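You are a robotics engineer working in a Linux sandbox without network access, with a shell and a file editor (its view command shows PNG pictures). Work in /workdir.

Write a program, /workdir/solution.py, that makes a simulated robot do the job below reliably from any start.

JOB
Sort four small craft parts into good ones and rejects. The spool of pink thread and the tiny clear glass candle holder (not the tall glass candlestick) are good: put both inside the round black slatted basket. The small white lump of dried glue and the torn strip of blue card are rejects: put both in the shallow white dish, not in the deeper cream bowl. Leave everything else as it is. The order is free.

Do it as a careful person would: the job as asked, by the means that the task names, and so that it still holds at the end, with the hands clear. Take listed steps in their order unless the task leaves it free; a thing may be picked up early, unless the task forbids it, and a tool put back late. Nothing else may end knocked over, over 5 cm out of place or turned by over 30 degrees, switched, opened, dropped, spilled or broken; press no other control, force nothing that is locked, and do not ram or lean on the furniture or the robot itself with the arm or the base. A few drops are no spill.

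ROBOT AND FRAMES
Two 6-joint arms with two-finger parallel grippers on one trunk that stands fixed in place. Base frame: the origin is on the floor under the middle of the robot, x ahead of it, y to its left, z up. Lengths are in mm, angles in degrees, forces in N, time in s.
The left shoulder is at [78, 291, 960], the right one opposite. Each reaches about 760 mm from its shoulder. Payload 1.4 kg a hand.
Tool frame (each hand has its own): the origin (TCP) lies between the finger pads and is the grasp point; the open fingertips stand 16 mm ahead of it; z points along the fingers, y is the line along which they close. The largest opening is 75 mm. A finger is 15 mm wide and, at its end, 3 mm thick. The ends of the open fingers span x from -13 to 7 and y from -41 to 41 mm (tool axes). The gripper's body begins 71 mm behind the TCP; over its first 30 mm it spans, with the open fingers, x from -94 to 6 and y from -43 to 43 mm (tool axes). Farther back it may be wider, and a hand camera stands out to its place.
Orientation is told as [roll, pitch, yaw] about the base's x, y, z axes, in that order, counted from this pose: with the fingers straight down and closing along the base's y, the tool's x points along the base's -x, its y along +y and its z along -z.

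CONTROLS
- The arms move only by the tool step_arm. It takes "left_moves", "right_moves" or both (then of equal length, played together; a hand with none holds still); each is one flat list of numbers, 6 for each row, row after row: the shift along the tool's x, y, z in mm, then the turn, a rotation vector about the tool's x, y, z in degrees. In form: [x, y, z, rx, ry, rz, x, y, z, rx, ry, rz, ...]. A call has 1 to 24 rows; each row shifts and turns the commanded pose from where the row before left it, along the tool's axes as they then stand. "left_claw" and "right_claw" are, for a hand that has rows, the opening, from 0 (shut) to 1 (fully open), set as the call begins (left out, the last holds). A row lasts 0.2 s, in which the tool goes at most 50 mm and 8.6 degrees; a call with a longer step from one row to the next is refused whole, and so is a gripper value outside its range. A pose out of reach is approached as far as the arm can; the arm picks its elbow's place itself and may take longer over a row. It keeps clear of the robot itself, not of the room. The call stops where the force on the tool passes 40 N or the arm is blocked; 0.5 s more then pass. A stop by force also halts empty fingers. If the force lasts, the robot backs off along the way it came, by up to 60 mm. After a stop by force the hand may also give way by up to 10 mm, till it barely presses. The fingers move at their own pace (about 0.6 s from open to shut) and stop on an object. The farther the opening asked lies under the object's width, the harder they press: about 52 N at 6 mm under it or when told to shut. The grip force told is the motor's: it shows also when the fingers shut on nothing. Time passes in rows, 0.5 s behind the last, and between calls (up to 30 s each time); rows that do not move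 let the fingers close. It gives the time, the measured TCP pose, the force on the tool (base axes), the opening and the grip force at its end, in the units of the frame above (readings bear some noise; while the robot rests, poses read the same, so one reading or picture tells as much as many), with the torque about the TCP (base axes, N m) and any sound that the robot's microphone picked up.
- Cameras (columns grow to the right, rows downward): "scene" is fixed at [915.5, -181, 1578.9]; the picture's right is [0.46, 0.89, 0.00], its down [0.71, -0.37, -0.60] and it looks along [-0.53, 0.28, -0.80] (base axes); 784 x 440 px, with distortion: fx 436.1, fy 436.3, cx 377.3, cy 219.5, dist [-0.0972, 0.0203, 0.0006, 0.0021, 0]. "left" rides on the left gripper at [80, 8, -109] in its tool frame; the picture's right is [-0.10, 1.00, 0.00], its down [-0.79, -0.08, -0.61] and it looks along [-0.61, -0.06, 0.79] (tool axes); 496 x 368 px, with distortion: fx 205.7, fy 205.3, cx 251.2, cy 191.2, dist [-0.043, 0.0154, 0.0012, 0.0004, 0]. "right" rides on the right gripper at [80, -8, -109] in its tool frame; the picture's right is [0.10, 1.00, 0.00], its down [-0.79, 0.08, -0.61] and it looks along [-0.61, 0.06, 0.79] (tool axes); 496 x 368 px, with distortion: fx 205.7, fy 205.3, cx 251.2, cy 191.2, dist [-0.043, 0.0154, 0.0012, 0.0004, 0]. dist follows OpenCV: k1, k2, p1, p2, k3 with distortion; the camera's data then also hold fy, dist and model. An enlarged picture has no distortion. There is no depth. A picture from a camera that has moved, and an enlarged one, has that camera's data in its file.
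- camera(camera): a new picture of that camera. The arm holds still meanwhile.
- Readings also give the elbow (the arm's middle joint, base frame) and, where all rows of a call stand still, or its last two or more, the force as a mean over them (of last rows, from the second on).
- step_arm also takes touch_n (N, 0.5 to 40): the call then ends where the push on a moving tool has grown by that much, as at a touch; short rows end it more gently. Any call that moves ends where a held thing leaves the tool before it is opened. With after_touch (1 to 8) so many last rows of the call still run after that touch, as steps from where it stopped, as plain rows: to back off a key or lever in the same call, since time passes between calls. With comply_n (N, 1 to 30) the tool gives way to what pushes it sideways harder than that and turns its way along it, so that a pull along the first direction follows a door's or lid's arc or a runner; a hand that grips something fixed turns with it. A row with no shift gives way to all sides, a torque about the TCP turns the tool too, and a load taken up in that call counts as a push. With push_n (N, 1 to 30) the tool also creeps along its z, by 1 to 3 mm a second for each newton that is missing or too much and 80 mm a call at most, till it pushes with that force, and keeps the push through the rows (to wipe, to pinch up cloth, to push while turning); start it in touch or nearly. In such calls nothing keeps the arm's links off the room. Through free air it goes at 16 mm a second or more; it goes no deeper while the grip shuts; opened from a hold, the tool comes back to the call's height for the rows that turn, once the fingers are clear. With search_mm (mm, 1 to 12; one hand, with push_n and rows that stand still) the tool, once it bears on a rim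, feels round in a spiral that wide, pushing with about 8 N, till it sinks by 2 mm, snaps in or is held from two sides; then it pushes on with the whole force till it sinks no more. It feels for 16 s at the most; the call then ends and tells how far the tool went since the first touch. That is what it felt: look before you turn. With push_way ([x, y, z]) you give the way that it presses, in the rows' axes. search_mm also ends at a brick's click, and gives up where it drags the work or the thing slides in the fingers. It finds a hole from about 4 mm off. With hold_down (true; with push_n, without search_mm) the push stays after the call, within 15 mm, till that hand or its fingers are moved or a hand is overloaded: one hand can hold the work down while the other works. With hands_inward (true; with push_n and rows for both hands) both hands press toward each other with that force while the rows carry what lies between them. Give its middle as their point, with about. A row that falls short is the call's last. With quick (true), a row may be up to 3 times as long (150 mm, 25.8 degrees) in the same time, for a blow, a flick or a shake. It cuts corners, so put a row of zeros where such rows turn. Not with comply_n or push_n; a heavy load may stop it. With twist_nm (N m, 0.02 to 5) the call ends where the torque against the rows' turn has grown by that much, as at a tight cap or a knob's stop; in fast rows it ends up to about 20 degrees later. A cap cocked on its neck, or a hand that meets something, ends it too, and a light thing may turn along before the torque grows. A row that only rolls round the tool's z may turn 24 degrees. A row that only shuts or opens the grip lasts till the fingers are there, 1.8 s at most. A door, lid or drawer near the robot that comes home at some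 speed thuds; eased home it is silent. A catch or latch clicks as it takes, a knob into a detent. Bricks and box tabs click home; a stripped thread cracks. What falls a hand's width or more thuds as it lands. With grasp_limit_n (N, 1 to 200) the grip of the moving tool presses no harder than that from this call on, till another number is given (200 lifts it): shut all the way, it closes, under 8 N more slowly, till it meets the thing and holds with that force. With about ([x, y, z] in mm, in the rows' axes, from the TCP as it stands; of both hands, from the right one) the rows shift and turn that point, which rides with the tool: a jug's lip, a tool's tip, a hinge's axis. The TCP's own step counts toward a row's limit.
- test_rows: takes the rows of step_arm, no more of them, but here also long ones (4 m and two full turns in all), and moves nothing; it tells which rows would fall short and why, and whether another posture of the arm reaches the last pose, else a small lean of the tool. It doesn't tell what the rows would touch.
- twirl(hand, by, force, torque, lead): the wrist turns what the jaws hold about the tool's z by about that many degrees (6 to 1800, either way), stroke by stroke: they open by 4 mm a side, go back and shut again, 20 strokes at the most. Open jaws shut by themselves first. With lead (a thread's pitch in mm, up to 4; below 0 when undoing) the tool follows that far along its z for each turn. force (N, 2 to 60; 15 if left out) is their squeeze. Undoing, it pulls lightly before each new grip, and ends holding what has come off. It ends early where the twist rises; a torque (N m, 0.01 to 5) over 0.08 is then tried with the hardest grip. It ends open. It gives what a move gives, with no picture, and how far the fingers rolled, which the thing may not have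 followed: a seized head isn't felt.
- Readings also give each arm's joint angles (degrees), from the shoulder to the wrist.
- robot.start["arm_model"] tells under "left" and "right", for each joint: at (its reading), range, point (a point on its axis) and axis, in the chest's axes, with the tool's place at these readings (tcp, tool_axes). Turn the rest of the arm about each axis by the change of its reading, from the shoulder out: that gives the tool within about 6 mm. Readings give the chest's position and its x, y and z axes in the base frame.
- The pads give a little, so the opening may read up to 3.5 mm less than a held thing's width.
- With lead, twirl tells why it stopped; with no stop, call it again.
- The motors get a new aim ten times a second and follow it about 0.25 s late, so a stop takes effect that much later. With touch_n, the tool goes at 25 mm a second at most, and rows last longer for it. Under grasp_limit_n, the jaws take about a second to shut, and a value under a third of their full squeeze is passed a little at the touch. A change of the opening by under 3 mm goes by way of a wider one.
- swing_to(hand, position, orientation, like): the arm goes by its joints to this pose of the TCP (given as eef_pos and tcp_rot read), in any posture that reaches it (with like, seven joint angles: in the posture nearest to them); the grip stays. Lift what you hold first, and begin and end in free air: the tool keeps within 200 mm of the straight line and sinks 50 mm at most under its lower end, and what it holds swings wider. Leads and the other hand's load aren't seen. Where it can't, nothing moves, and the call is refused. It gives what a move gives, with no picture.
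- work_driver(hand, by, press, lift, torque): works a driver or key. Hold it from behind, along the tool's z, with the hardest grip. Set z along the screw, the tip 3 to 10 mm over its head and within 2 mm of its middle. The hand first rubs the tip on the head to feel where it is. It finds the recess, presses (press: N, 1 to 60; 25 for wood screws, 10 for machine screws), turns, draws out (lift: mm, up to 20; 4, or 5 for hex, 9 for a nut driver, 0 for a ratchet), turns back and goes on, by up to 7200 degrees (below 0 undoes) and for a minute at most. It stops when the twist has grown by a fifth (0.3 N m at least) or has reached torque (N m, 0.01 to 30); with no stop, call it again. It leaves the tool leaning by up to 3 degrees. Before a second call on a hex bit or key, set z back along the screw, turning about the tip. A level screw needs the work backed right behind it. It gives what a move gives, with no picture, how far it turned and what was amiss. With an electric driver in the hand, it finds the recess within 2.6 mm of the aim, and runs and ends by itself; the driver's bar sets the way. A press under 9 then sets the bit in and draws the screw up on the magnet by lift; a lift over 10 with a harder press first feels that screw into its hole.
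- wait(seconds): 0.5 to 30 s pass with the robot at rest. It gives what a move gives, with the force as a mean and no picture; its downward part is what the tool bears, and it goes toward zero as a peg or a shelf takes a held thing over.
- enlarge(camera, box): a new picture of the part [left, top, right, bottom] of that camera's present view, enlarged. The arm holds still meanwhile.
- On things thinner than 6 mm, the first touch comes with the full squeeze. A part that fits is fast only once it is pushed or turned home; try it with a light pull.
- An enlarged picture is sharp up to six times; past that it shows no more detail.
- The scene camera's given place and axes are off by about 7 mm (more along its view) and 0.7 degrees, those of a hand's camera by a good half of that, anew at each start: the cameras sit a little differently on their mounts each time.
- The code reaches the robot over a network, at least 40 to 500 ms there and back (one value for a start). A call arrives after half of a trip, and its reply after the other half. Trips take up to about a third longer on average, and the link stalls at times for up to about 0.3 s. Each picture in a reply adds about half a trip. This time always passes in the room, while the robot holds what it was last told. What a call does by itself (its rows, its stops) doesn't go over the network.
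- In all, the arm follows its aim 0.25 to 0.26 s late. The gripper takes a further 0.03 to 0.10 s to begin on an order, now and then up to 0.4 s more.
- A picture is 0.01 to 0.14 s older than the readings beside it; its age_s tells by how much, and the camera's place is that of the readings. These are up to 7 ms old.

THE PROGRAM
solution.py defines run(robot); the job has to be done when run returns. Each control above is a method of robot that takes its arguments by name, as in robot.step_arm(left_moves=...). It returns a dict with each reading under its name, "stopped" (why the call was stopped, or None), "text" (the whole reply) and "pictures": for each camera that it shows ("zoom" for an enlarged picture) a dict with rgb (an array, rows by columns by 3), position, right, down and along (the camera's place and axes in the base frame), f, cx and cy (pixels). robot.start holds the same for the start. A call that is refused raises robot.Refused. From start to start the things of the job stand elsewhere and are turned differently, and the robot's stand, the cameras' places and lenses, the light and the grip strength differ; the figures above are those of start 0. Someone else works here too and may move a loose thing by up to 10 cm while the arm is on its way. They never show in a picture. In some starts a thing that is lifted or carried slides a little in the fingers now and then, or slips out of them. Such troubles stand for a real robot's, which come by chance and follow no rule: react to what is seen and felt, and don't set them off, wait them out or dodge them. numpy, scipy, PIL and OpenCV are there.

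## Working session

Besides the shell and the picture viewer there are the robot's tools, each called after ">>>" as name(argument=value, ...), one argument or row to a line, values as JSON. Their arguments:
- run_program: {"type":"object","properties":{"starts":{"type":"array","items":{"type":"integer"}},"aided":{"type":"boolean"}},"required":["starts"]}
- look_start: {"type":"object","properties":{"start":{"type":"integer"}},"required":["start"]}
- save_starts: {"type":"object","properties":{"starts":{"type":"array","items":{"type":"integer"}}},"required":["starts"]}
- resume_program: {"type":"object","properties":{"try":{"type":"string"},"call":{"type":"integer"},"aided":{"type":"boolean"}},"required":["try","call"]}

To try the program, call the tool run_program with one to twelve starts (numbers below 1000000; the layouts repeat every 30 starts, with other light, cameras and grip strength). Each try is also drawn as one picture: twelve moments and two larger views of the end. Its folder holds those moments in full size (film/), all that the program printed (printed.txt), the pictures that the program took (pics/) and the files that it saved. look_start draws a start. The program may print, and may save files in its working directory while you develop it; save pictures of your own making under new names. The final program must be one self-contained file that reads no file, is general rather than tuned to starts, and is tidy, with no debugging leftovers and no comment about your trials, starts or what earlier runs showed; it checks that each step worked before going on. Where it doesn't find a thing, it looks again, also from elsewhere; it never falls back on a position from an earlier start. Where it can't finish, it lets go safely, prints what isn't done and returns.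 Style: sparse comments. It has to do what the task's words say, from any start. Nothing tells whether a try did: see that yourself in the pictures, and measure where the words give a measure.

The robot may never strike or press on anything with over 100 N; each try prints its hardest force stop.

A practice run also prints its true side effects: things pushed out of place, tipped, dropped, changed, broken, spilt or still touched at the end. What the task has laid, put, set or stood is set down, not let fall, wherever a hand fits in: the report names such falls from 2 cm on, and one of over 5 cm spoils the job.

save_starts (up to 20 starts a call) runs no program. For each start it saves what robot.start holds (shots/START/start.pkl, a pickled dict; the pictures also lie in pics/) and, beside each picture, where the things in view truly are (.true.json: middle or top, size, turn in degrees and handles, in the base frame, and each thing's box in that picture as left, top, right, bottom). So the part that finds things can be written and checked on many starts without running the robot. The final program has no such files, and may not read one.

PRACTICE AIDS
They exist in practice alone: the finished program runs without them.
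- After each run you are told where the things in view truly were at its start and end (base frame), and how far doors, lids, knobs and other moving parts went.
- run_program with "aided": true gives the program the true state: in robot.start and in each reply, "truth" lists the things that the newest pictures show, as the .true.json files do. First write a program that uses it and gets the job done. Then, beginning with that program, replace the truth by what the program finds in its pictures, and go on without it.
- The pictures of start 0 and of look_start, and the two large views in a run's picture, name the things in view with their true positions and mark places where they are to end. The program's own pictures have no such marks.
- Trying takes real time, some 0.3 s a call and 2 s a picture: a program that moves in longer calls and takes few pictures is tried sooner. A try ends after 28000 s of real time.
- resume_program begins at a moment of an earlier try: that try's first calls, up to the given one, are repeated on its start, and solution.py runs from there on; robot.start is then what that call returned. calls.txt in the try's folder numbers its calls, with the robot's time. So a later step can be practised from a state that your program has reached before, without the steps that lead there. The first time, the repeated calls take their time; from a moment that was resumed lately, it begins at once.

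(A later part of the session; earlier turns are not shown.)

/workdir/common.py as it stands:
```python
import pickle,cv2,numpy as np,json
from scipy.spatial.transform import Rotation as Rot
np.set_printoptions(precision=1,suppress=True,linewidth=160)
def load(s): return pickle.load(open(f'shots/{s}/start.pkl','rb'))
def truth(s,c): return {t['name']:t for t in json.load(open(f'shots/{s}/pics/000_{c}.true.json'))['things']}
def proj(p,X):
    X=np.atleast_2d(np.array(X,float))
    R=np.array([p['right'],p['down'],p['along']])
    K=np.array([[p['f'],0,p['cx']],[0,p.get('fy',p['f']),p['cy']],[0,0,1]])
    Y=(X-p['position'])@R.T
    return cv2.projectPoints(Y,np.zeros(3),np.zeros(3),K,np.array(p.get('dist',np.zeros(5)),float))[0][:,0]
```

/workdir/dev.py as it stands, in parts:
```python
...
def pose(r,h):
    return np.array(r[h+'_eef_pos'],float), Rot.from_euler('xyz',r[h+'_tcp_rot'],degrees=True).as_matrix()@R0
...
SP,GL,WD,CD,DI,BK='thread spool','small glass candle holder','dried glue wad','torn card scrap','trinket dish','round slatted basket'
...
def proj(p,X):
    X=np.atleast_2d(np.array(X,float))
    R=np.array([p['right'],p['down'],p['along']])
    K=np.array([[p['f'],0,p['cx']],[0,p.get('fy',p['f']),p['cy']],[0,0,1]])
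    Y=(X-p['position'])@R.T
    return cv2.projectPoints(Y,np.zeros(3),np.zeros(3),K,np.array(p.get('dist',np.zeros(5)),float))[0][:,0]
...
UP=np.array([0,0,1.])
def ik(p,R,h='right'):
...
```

View /workdir/v/a.png

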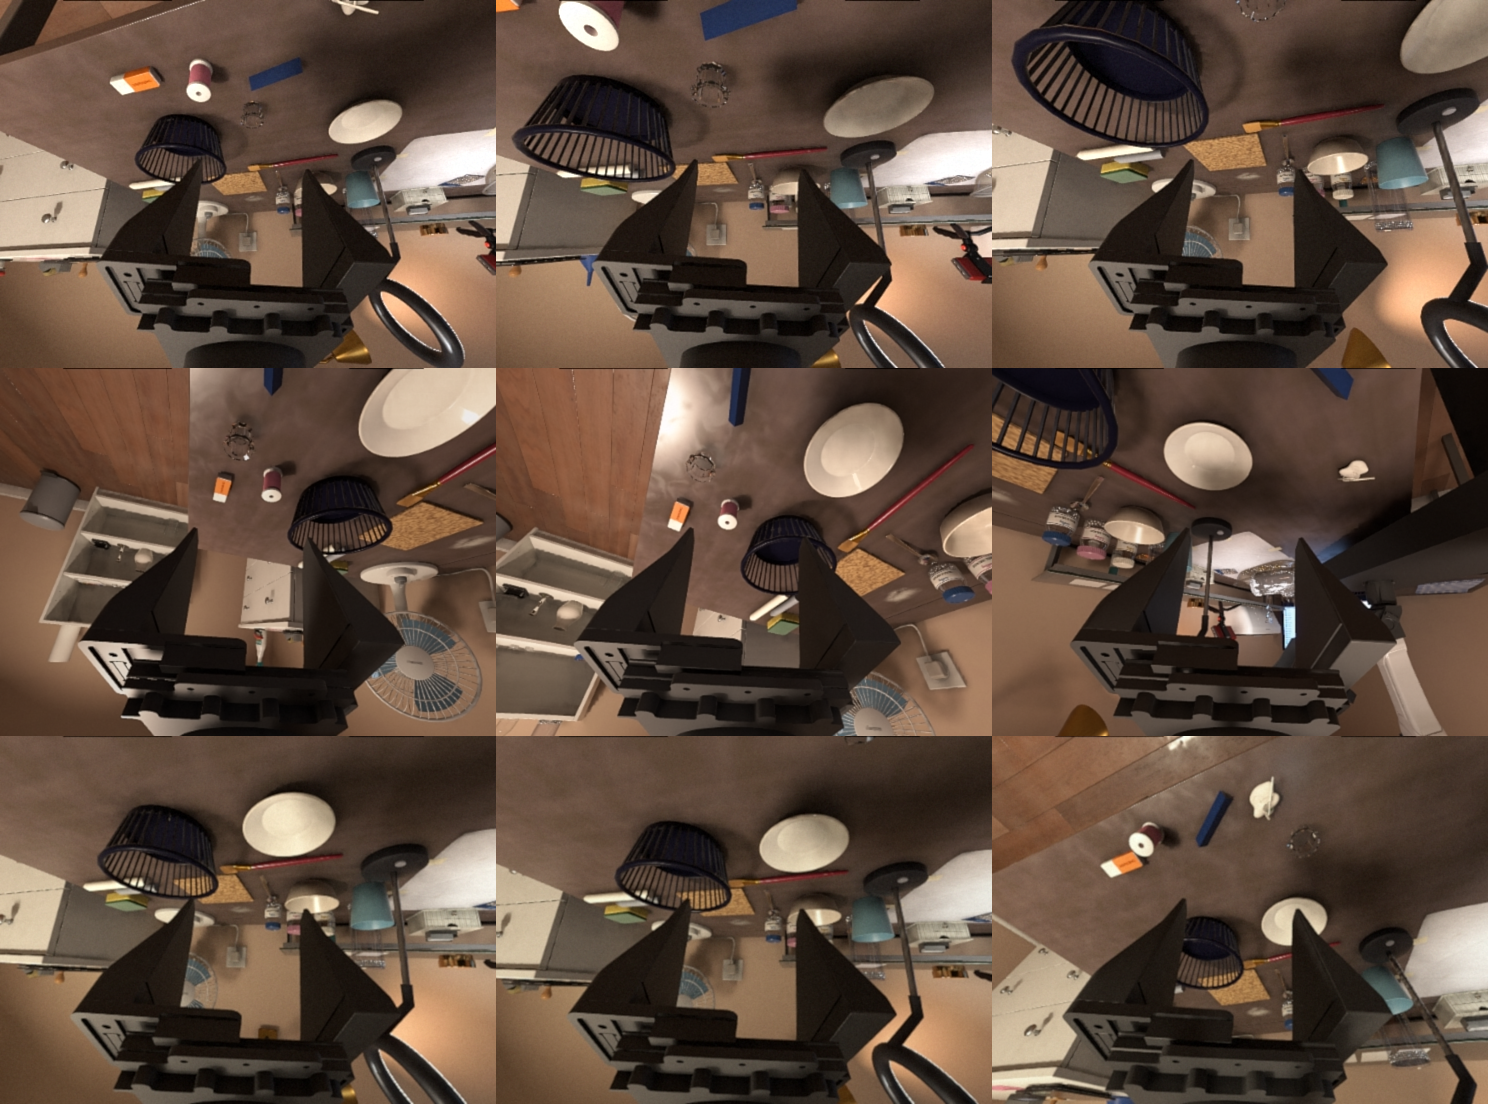

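```bash
cd /workdir; cat > calib.py <<'E'
from dev import *
import sys
from scipy.optimize import least_squares
from scipy.ndimage import map_coordinates
def circ(c,r,z,n=60):
    a=np.linspace(0,2*np.pi,n,endpoint=False)
    return np.c_[c[0]+r*np.cos(a),c[1]+r*np.sin(a),np.full(n,z)]
def models(T):
    M=[]
    c=T[DI]['centre'];M.append(('lum',np.vstack([circ(c,55,772.5),circ(c,54,774)])))
    c=T[BK]['centre'];M.append(('dark',np.vstack([circ(c,77+3*np.cos(a),822.7+3.3*np.sin(a)) for a in np.linspace(-np.pi,np.pi,12)])))
    c=T[SP]['centre'];M.append(('lum',np.vstack([circ(c,14,792.3,30),circ(c,14,790,30)])))
    c=T[CD]['centre'];a=np.radians(T[CD]['yaw']);u=np.array([np.cos(a),np.sin(a),0]);v=np.cross(UP,u)
    M.append(('red',np.array([np.r_[c[:2],750]+u*s+v*w+UP*z for s in np.linspace(-34.5,34.5,2) for w,z in((-9,0),(9,0),(0,17.5))])))
    return M
def campose(pic,p,R,e):
    Q=Rot.from_rotvec(R@e[:3],degrees=True).as_matrix()
    q=dict(pic);q['position']=p+R@e[3:]+Q@(pic['position']-p)
    for k in('right','down','along'): q[k]=Q@pic[k]
    return q
def samples(pic,X):
    if ((X-pic['position'])@pic['along']).min()<30: return None
    u=proj(pic,X);h=cv2.convexHull(u.astype(np.float32),returnPoints=False)[:,0]
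    P=[];N=[];cen=u.mean(0)
    for i,j in zip(h,np.roll(h,-1)):
        L=np.linalg.norm(u[i]-u[j]);n=np.array([u[j,1]-u[i,1],u[i,0]-u[j,0]])/(L+1e-9)
        if n@(u[i]-cen)<0:n=-n
        k=int(L/3)+1
        for t in (np.arange(k)+.5)/k: P.append(X[i]*(1-t)+X[j]*t);N.append(n)
    return np.array(P),np.array(N)
def fit(pic,p,R,T,e0=None):
    im=cv2.GaussianBlur(pic['rgb'].astype(np.float32),(0,0),0.7)
    ch={'lum':im.mean(2)/60,'dark':-np.sqrt(im[...,0])/3,'red':-np.sqrt(im[...,0])/3}
    H,W=im.shape[:2]
    def vis(u): return (u[:,0]>4)&(u[:,0]<W-4)&(u[:,1]>4)&((u[:,1]<155)|((np.abs(u[:,0]-250)>150)&(u[:,1]<H-4)))
    def S(e):
        q=campose(pic,p,R,e);out=[]
        for k,X in models(T):
            s=samples(q,X)
            if s is None: continue
            m=vis(proj(q,s[0]))
            if m.sum()>8: out.append((k,s[0][m],s[1][m]))
        return out
    def at(c,u): return map_coordinates(c,[u[...,1],u[...,0]],order=1,mode='nearest')
    e=np.zeros(6) if e0 is None else e0.copy()
    s=S(e)
    if len(s)<2: return None
    if e0 is None:
        best=-9
        chb={k:cv2.GaussianBlur(v,(0,0),1.5) for k,v in ch.items()}
        g=np.arange(-6,6.1,.75)
        for a in g:
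          for b in g:
            for c in g[::2]:
                q=campose(pic,p,R,np.array([a,b,c,0,0,0]))
                sc=0
                for k,P,N in s:
                    u=proj(q,P[::2]);sc+=np.clip(at(chb[k],u-2*N[::2])-at(chb[k],u+2*N[::2]),-.2,.5).mean()
                if sc>best: best=sc;e=np.array([a,b,c,0,0,0])
    for rng in (8,6,4,3,2,2):
        q=campose(pic,p,R,e);Ps=[];Ns=[];Us=[]
        for k,P,N in S(e):
            t=np.arange(-rng,rng+.01,.2);u=proj(q,P)
            U=u[:,None]+t[None,:,None]*N[:,None]
            g=at(ch[k],U-.7*N[:,None])-at(ch[k],U+.7*N[:,None])
            j=g.argmax(1);m=(g.max(1)>.15)&(j>0)&(j<len(t)-1)
            Ps.append(P[m]);Ns.append(N[m]);Us.append(U[np.arange(len(j)),j][m])
        P,N,U=map(np.vstack,(Ps,Ns,Us))
        f=lambda e:np.r_[((proj(campose(pic,p,R,e),P)-U)*N).sum(1),e*.02]
        sol=least_squares(f,e,loss='cauchy',f_scale=rng/5);e=sol.x
    return e,np.median(np.abs(sol.fun)),len(s),len(P)
if __name__=='__main__':
  for run in sys.argv[1:]:
    log=pickle.load(open(f'runs/{run}/log.pkl','rb'));T={t['name']:t for t in log[0][1]['truth']}
    print(run);e0=None;out=[]
    for tag,d in log:
        if 'right' in d['pictures']:
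            p,R=pose(d['state'],'right');r=fit(d['pictures']['right'],p,R,T,e0)
            if r is None: continue
            if r[1]<.35 and r[2]>2: e0=r[0]
            q=ik(p,R)[0];qc=ik(*d['cmd']['right'])[0]
            print('rot',r[0][:3],'t',r[0][3:],'t_base',R@r[0][3:],'res %.2f'%r[1],r[2:],'q',q.round(),'lag',(qc-q).round(1))
E
time python3 calib.py 007_start3 007_start6 007_start1
```

```text
007_start3
rot [-2.8  1.9  2. ] t [ 9.2 -2.4 -6.5] t_base [-8.9 -7.2  0.2] res 0.21 (4, 206) q [27. 16. 99. 31. -0.  0.] lag [-0.4  0.2  1.1 -1.1  0.5 -0.4]
rot [-3.2 -0.5  2.3] t [13.6 -1.5 -5.5] t_base [ -5.5 -13.5  -2.1] res 0.37 (4, 247) q [ 32.  29.  80.  45.  15. -27.] lag [ 0.2  0.5 -0.2  0.1  0.2 -0.7]
rot [-7.7 -0.8  3.4] t [ 17.1 -13.  -15.1] t_base [ 13.1 -22.5   3.2] res 0.43 (4, 111) q [ 16.  60.  29.  79.  32. -71.] lag [-0.2 -0.3  1.9 -0.3  0.4 -0.4]
rot [-2.8  2.2  2. ] t [10.9 -8.2 -4.9] t_base [ -5.2 -13.   -3.4] res 0.24 (4, 341) q [32. 35. 88. 17.  0. -0.] lag [ 0.2 -0.7 -0.2  0.2 -0.5  0.4]
rot [-3.3  1.8  1.8] t [ 8.2 -5.3 -4. ] t_base [-6.2 -8.4 -1.3] res 0.33 (3, 223) q [23. 30. 91. 25.  0.  0.] lag [-0.1 -0.8  0.8 -0.3 -0.2 -0.1]
rot [-0.8  2.7  1.7] t [ 6.9 -9.5  0.6] t_base [-5.8 -9.  -4.7] res 0.27 (3, 175) q [ 33.  36.  83.  31. -21.  31.] lag [ 0.2  1.  -1.1  0.6 -0.3  0.2]
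rot [-2.4  2.   1.9] t [ 9.1 -5.7 -4.1] t_base [-5.9 -9.5 -2.5] res 0.23 (2, 241) q [28. 54. 47. 40. -0.  0.] lag [-0.2  0.8 -0.4  0.1  0.3 -0.3]
rot [-3.3  1.8  2.5] t [ 7.1 -4.1 -4.2] t_base [-5.  -7.2  2.8] res 0.19 (3, 104) q [27. 46. 56. 68.  0. -0.] lag [-0.3 -1.7  1.8 -1.1 -0.1  0. ]
rot [-3.2  1.9  2.3] t [ 7.3 -3.4 -4. ] t_base [-5.6 -6.6  2.2] res 0.20 (3, 122) q [27. 44. 54. 69. -0.  0.] lag [-0.3 -1.1  0.8 -0.5  0.1 -0. ]
rot [-3.2  2.1  2. ] t [ 8.2 -5.3 -4.5] t_base [-6.3 -8.6 -0.6] res 0.22 (4, 256) q [24. 32. 85. 30. -0. -0.] lag [-0.2 -0.9  0.7 -0.6  0.2  0. ]
rot [-2.8  1.8  2.2] t [ 8.8 -8.4 -5.4] t_base [ -5.7 -12.   -0.9] res 0.39 (4, 290) q [25. 34. 81. 29. -0. -0.] lag [ 0.3  0.6 -0.2 -0.7  0.1  0.1]
rot [-5.5  1.3  2.9] t [14.2 -7.2 -3.1] t_base [  1.1 -15.5  -4.9] res 0.20 (3, 175) q [ 26.  60.  28.  67.  20. -36.] lag [ 0.2 -0.   0.5 -0.4  0.3 -0.1]
rot [4.6 0.7 5.3] t [ 16.2  13.8 -19.4] t_base [-23.9  15.1   5.9] res 0.21 (3, 78) q [ 28.  41.  64.  43. -18.  26.] lag [ 0.2 -0.6 -0.4  0.5 -0.2  0.4]
007_start6
rot [ 2.  -0.6 -0.6] t [-6.6 -6.1  8.1] t_base [  5.1 -10.5  -3.2] res 0.20 (4, 191) q [ 43.  28.  81.  62. -32.  72.] lag [ 0.4  1.5 -2.   0.7 -0.6  0.6]
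rot [-10.7   0.3  -5.2] t [-11.1 -24.8  25.7] t_base [ 31.8 -12.6 -15.2] res 0.25 (2, 106) q [25. 54. 47. 46. -0.  0.] lag [-0.1  1.6 -2.2  1.5  0.4 -0.3]
rot [ 0.1  2.9 -2.7] t [ -0.6 -12.    1.6] t_base [ 8.  -9.  -1.1] res 0.18 (4, 76) q [35. 25. 97. 27.  0. -0.] lag [ 0.4 -0.9  0.3 -0.3 -0.1  0.1]
rot [ 2.2  0.  -0. ] t [-2.8 -5.2  4.6] t_base [ 1.7 -6.1 -3.9] res 0.20 (3, 195) q [ 34.  44.  52.  76. -11.  55.] lag [-0.2  1.  -1.2  0.8 -0.3  0.5]
rot [ 0.1  2.4 -1.2] t [ 1.8 -4.3  5.8] t_base [ 4.4 -2.4 -5.5] res 0.16 (3, 191) q [33. 23. 95. 21. -1.  0.] lag [-0.4 -0.7  0.2 -0.5  0.7 -0.3]
rot [1.7 0.9 0.4] t [-1.  -2.5  2.7] t_base [ 1.5 -2.5 -2.4] res 0.18 (2, 150) q [22. 51. 51. 66. -5. 23.] lag [-0.   0.3  0.1  0.2 -0.4  0.4]
rot [-3.3  2.   0.7] t [ 5.4 -5.  -2.9] t_base [ 5.5 -5.6 -0.7] res 0.13 (3, 172) q [ 30.  36.  71.  56.  32. -60.] lag [ 0.3  0.6 -0.5  0.4  0.5  0.1]
rot [1.3 2.  0.6] t [ 3.1 -1.2  2.1] t_base [-0.5 -1.5 -3.6] res 0.38 (3, 243) q [23. 30. 92. 18.  1. -0.] lag [-0.1  0.8 -0.2 -0.4 -0.8  0.4]
rot [0.7 1.3 0.3] t [ 3.2 -2.5  2.7] t_base [ 0.6 -2.4 -4.2] res 0.19 (2, 179) q [23. 37. 75. 25.  0. -0.] lag [ 0.   0.7 -0.3  0.1 -0.3  0.1]
rot [ 2.   0.6 -0.9] t [-1.3 -8.4  8.7] t_base [ 6.  -8.9 -5.7] res 0.18 (4, 212) q [ 48.  22.  95.  35. -32.  45.] lag [ 0.4 -0.5 -0.5  0.8 -0.8  0.4]
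rot [1.6 1.9 0.7] t [ 2.7 -2.2  2.2] t_base [ 0.2 -2.4 -3.4] res 0.20 (3, 267) q [27. 32. 79. 32. -0.  0.] lag [-0.1  1.2 -1.4  1.1  0.4 -0.2]
rot [-2.9  2.8  0.6] t [ 5.9 -5.9 -4.6] t_base [ 5.1 -8.  -0.4] res 0.18 (3, 175) q [ 30.  25.  96.  32.  32. -46.] lag [ 0.5 -0.6 -0.2  0.7  0.2  0.1]
rot [2.3 2.4 1.1] t [ 4.4  1.4 -0.7] t_base [-4.  -0.2 -2.4] res 0.30 (4, 183) q [ 24.  14. 114.  11.   0.  -0.] lag [ 0.1 -0.7 -0.  -0.  -0.4  0.5]
007_start1
rot [2.1 4.4 2.4] t [ 6.8 -4.1  7.9] t_base [  2.4  -3.3 -10.4] res 0.37 (2, 201) q [29. 25. 94. 16. -0. -0.] lag [ 0.   0.8 -0.7 -0.1  0.1  0.1]
rot [2.  4.6 2.3] t [ 6.3 -2.   8.1] t_base [  1.6  -1.4 -10.2] res 0.22 (2, 192) q [28. 26. 93. 19.  0. -0.] lag [-0.1  0.4 -0.6  0.4 -0.1  0.1]
rot [2.9 1.5 2. ] t [ 9.1 -2.4  9.2] t_base [ -2.7  -4.1 -12.2] res 0.25 (4, 145) q [30. 35. 74. 46. -1.  2.] lag [ 0.2  1.2 -1.4  0.9 -0.1  0.3]
rot [1.4 5.  2.8] t [ 6.2 -2.5  7.4] t_base [ 1.4 -2.1 -9.6] res 0.21 (2, 174) q [24. 27. 91. 21.  5. -5.] lag [ 0.1 -0.6 -0.1  0.3  0.2 -0.1]
rot [3.5 0.3 1.2] t [-0.9 -2.1 12.5] t_base [ 5.8 -5.7 -9.7] res 0.34 (4, 189) q [ 27.  30.  82.  47. -28.  52.] lag [ 0.2  0.8 -1.   0.7 -0.3  0.3]
rot [3.  1.5 2.3] t [ 7.3 -6.6 10.8] t_base [ -0.1  -7.4 -12.6] res 0.25 (3, 140) q [32. 36. 74. 50. -2.  6.] lag [ 0.3  0.8 -0.9  0.8  0.2 -0.1]
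rot [1.1 0.7 2.3] t [ 8.7 -4.5  6.3] t_base [-5.2 -7.  -7.8] res 0.32 (2, 82) q [24. 41. 58. 71. -0.  2.] lag [ 0.   1.  -1.2  0.9  0.2 -0.2]
rot [1.1 3.3 2.5] t [ 5.5 -7.   9.4] t_base [  2.2  -6.7 -10.9] res 0.21 (3, 123) q [25. 42. 64. 48. -0.  0.] lag [ 0.1 -0.5  0.4 -0.3  0.2 -0.4]
rot [1.5 3.6 2.6] t [2.6 1.1 7.1] t_base [-0.3  1.1 -7.6] res 0.20 (3, 185) q [14. 41. 71. 48. -0. -0.] lag [-0.1 -0.3  0.   0.3  0.1  0. ]
rot [3.1 2.  2.3] t [2.7 1.5 6.3] t_base [-0.   1.5 -6.8] res 0.20 (4, 211) q [14. 48. 48. 65. -8. 23.] lag [ 0.1  1.3 -1.7  1.3 -0.3  0.5]
rot [2.3 3.9 2.5] t [6.3 0.6 6.7] t_base [-0.7  0.5 -9.2] res 0.25 (2, 142) q [11. 48. 58. 35. -0.  0.] lag [-0.1 -1.2  0.9 -0.8  0.5 -0.1]
rot [1.8 4.4 2.5] t [ 7.6 -4.9  9.5] t_base [  3.   -4.  -12.1] res 0.36 (2, 228) q [26. 37. 78. 22. -0.  0.] lag [ 0.3 -0.9  0.5 -0.6  0.1 -0.2]
rot [1.2 4.4 2.5] t [ 3.2 -2.3  8.7] t_base [ 3.2 -1.6 -8.9] res 0.20 (2, 206) q [15. 38. 67. 38.  0. -0.] lag [ 0.   0.6 -0.2  0.1 -0.2  0.2]
rot [1.3 4.4 3. ] t [ 1.3 -2.3  8.2] t_base [ 2.3 -1.8 -8.1] res 0.20 (3, 174) q [15. 38. 70. 51.  0. -0.] lag [ 0.4 -0.6  0.   0.1 -0.2  0.2]
real	0m6.851s
user	0m6.722s
sys	0m0.189s
```

```bash
cd /workdir; cat > fing.py <<'E'
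from dev import *
from common import load
from scipy.optimize import least_squares
from scipy.ndimage import map_coordinates
np.set_printoptions(precision=2)
# edge vertices (x, y, z): outer edge then flared edge
def verts(a):
    outer=np.array([[7,a[0],15],[7,a[1],3],[7,a[2],-10],[7,a[3],-40]])
    inner=np.array([[a[4],38,15],[a[5],38,3],[a[6],38,-10]])
    return outer,inner
def samp(a):
    P=[];Q=[];S=[]
    o,i=verts(a)
    for sg in(-1,1):
        for V,s in((o,1),(i,-1)):
            V=V*[1,sg,1]
            for A,B in zip(V[:-1],V[1:]):
                for t in np.arange(.1,1,.2): P.append(A+(B-A)*t);Q.append((B-A)/np.linalg.norm(B-A));S.append(s*sg)
        P.append([a[7],39*sg,16]);Q.append([0,1,0]);S.append(2)
    return np.array(P),np.array(Q),np.array(S)
data=[]
for s in range(40):
    st=load(s);pic=st['pictures']['right'];p,R=pose(st,'right')
    im=np.sqrt(cv2.GaussianBlur(pic['rgb'][...,0].astype(np.float32),(0,0),.6))
    data.append((pic,p,R,im))
def pr(k,P,m):
    pic,p,R,im=data[k];return proj(pic,p+(P-m)@R.T)
def normals(k,a,m):
    P,Q,S=samp(a);u=pr(k,P,m);t=pr(k,P+Q,m)-u;t/=np.linalg.norm(t,axis=1)[:,None]
    n=np.c_[t[:,1],-t[:,0]]
    n*=np.where(S==2,-np.sign(n[:,1]),np.sign(n[:,0])*S)[:,None]
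    return P,u,n
at=lambda c,u:map_coordinates(c,[u[...,1],u[...,0]],order=1)
a=np.array([40.5,43,46,56,-3,-17,-33,0.])
M=np.zeros((40,3))
for k in range(40):
    best=-1e9;P,u,n=normals(k,a,np.zeros(3));im=data[k][3]
    for dx in range(-14,15):
        for dy in range(-14,15):
            sc=np.clip(at(im,u+[dx,dy]+2*n)-at(im,u+[dx,dy]-2*n),-1,2).mean()
            if sc>best: best=sc;sh=np.array([dx,dy])
    M[k]=least_squares(lambda m:np.r_[(pr(k,P,m)-u-sh).ravel(),m*.3],np.zeros(3)).x
for it,rng in enumerate((5,4,3,2,2,2)):
    obs=[]
    for k in range(40):
        P,u,n=normals(k,a,M[k]);im=data[k][3]
        t=np.arange(-rng,rng+.01,.1);U=u[:,None]+t[None,:,None]*n[:,None]
        g=at(im,U+.7*n[:,None])-at(im,U-.7*n[:,None]);j=g.argmax(1)
        obs.append((U[np.arange(len(j)),j],n,(g.max(1)>.4)*1.))
    def f(x):
        P=samp(x[:8])[0];m=x[8:].reshape(40,3)
        return np.concatenate([((pr(k,P,m[k])-obs[k][0])*obs[k][1]).sum(1)*obs[k][2] for k in range(40)]+[m.mean(0)*0+m.ravel().reshape(40,3).mean(0)*5])
    sol=least_squares(f,np.r_[a,M.ravel()],loss='soft_l1',f_scale=.5,max_nfev=6);a=sol.x[:8];M=sol.x[8:].reshape(40,3)
    print(a,np.median(np.abs(sol.fun)),M.mean(0),M.std(0))
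print(M[[0,1,3,4,6]])
tiles=[]
for k in range(12):
    im=cv2.resize(data[k][0]['rgb'][140:250,150:350,::-1],None,fx=2.5,fy=2.5,interpolation=cv2.INTER_CUBIC)
    for u in pr(k,samp(a)[0],M[k]): cv2.circle(im,tuple(((u-[150,140]+.5)*2.5-.5).round().astype(int)),1,(0,255,0),-1)
    tiles.append(im)
cv2.imwrite('v/a.png',np.vstack([np.hstack(tiles[i:i+3]) for i in (0,3)]))
E
time python3 fing.py
```

```text
[ 40.5   42.68  44.97  57.74  -8.83 -18.83 -26.     2.44] 0.3010903515677655 [ 1.2  -0.12  0.85] [2.94 2.98 1.79]
[ 40.34  42.56  44.77  57.22  -8.23 -18.33 -26.47   6.82] 0.1777584181643046 [ 1.14 -0.15  0.37] [3.59 2.98 3.47]
[ 40.4   42.6   44.77  57.24  -7.64 -17.95 -26.08   7.25] 0.16628795625228446 [ 1.28 -0.17  0.06] [3.65 2.97 3.66]
[ 40.33  42.53  44.7   57.16  -7.53 -18.03 -26.15   7.2 ] 0.15906000732967127 [ 1.21 -0.17  0.08] [3.64 2.98 3.66]
[ 40.33  42.54  44.7   57.17  -7.52 -18.02 -26.14   7.22] 0.17594355796646133 [ 1.22 -0.17  0.08] [3.65 2.98 3.67]
[ 40.33  42.53  44.69  57.17  -7.54 -18.02 -26.15   7.2 ] 0.1813068739026869 [ 1.21 -0.17  0.07] [3.64 2.98 3.66]
[[ 0.88  2.39 -3.89]
 [-2.43  2.37  4.56]
 [-0.2  -2.36 -3.18]
 [ 1.11  7.47  1.73]
 [-3.6  -0.    3.62]]
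real	0m9.402s
user	0m11.418s
sys	0m0.271s
```

View /workdir/v/a.png

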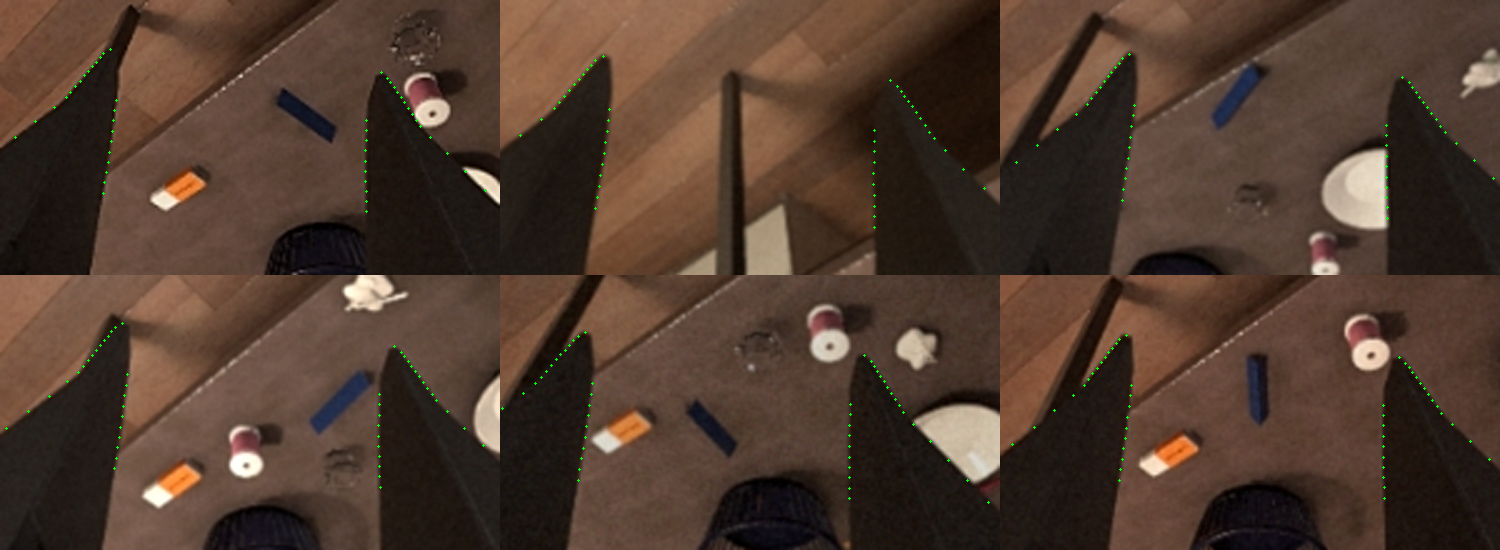

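```bash
cd /workdir; cat > prof.py <<'E'
from calib import *
log=pickle.load(open('runs/006_start4/log.pkl','rb'));T={t['name']:t for t in log[0][1]['truth']}
Z=[d['pictures']['zoom'] for tag,d in log if 'zoom' in d['pictures']]
def align(pic,X,ch,rng=30):
    P,N=samples(pic,X);u=proj(pic,P);best=-1e9
    at=lambda u:map_coordinates(ch,[u[...,1],u[...,0]],order=1,mode='nearest')
    c=u.mean(0)
    for s in np.arange(.97,1.031,.005):
      for dx in range(-rng,rng):
        for dy in range(-rng,rng):
            v=(u[::3]-c)*s+c+[dx,dy];sc=np.clip(at(v-1.5*N[::3])-at(v+1.5*N[::3]),-.3,.5).mean()
            if sc>best:best=sc;b=(s,np.array([dx,dy]))
    print(b,best);return lambda X:(proj(pic,X)-c)*b[0]+c+b[1]
M=models(T);out=[]
def show(pic,f,curves,c,w,g=.6):
    im=(255*(pic['rgb'][...,::-1]/255.)**g).astype(np.uint8);u0=f(np.array([c]))[0];k=520/w
    im=cv2.resize(cv2.getRectSubPix(np.ascontiguousarray(im),(w,w),tuple(u0)),(520,520),interpolation=cv2.INTER_CUBIC)
    for X in curves:
        for u in f(X): cv2.circle(im,tuple(((u-u0)*k+259.5).round().astype(int)),1,(0,255,0),-1)
    out.append(im)
L=lambda p:np.log(cv2.GaussianBlur(p['rgb'][...,0].astype(np.float32),(0,0),1)+5)
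f=align(Z[0],M[1][1],-L(Z[0]));c=T[BK]['centre']
show(Z[0],f,[circ(c,77,822.7),circ(c,61,750),circ(c,59,754),circ(c,62,764)],c,430)
f=align(Z[1],M[0][1],L(Z[1]));c=T[DI]['centre']
show(Z[1],f,[circ(c,55,773),circ(c,32,755)],c,380,1.3)
f=align(Z[3],M[2][1],L(Z[3]));c=T[GL]['centre']
show(Z[3],f,[circ(c,15.5,778,20),circ(c,12,750,20),circ(T[SP]['centre'],14,750,20)],np.add(c,[-5,20,0]),330,1)
cv2.imwrite('v/a.png',np.hstack(out))
E
python3 prof.py
```

```text
(np.float64(0.97), array([10, 10])) 0.25168318
(np.float64(0.975), array([15, 19])) 0.5
(np.float64(0.97), array([26, 21])) 0.32003474
```

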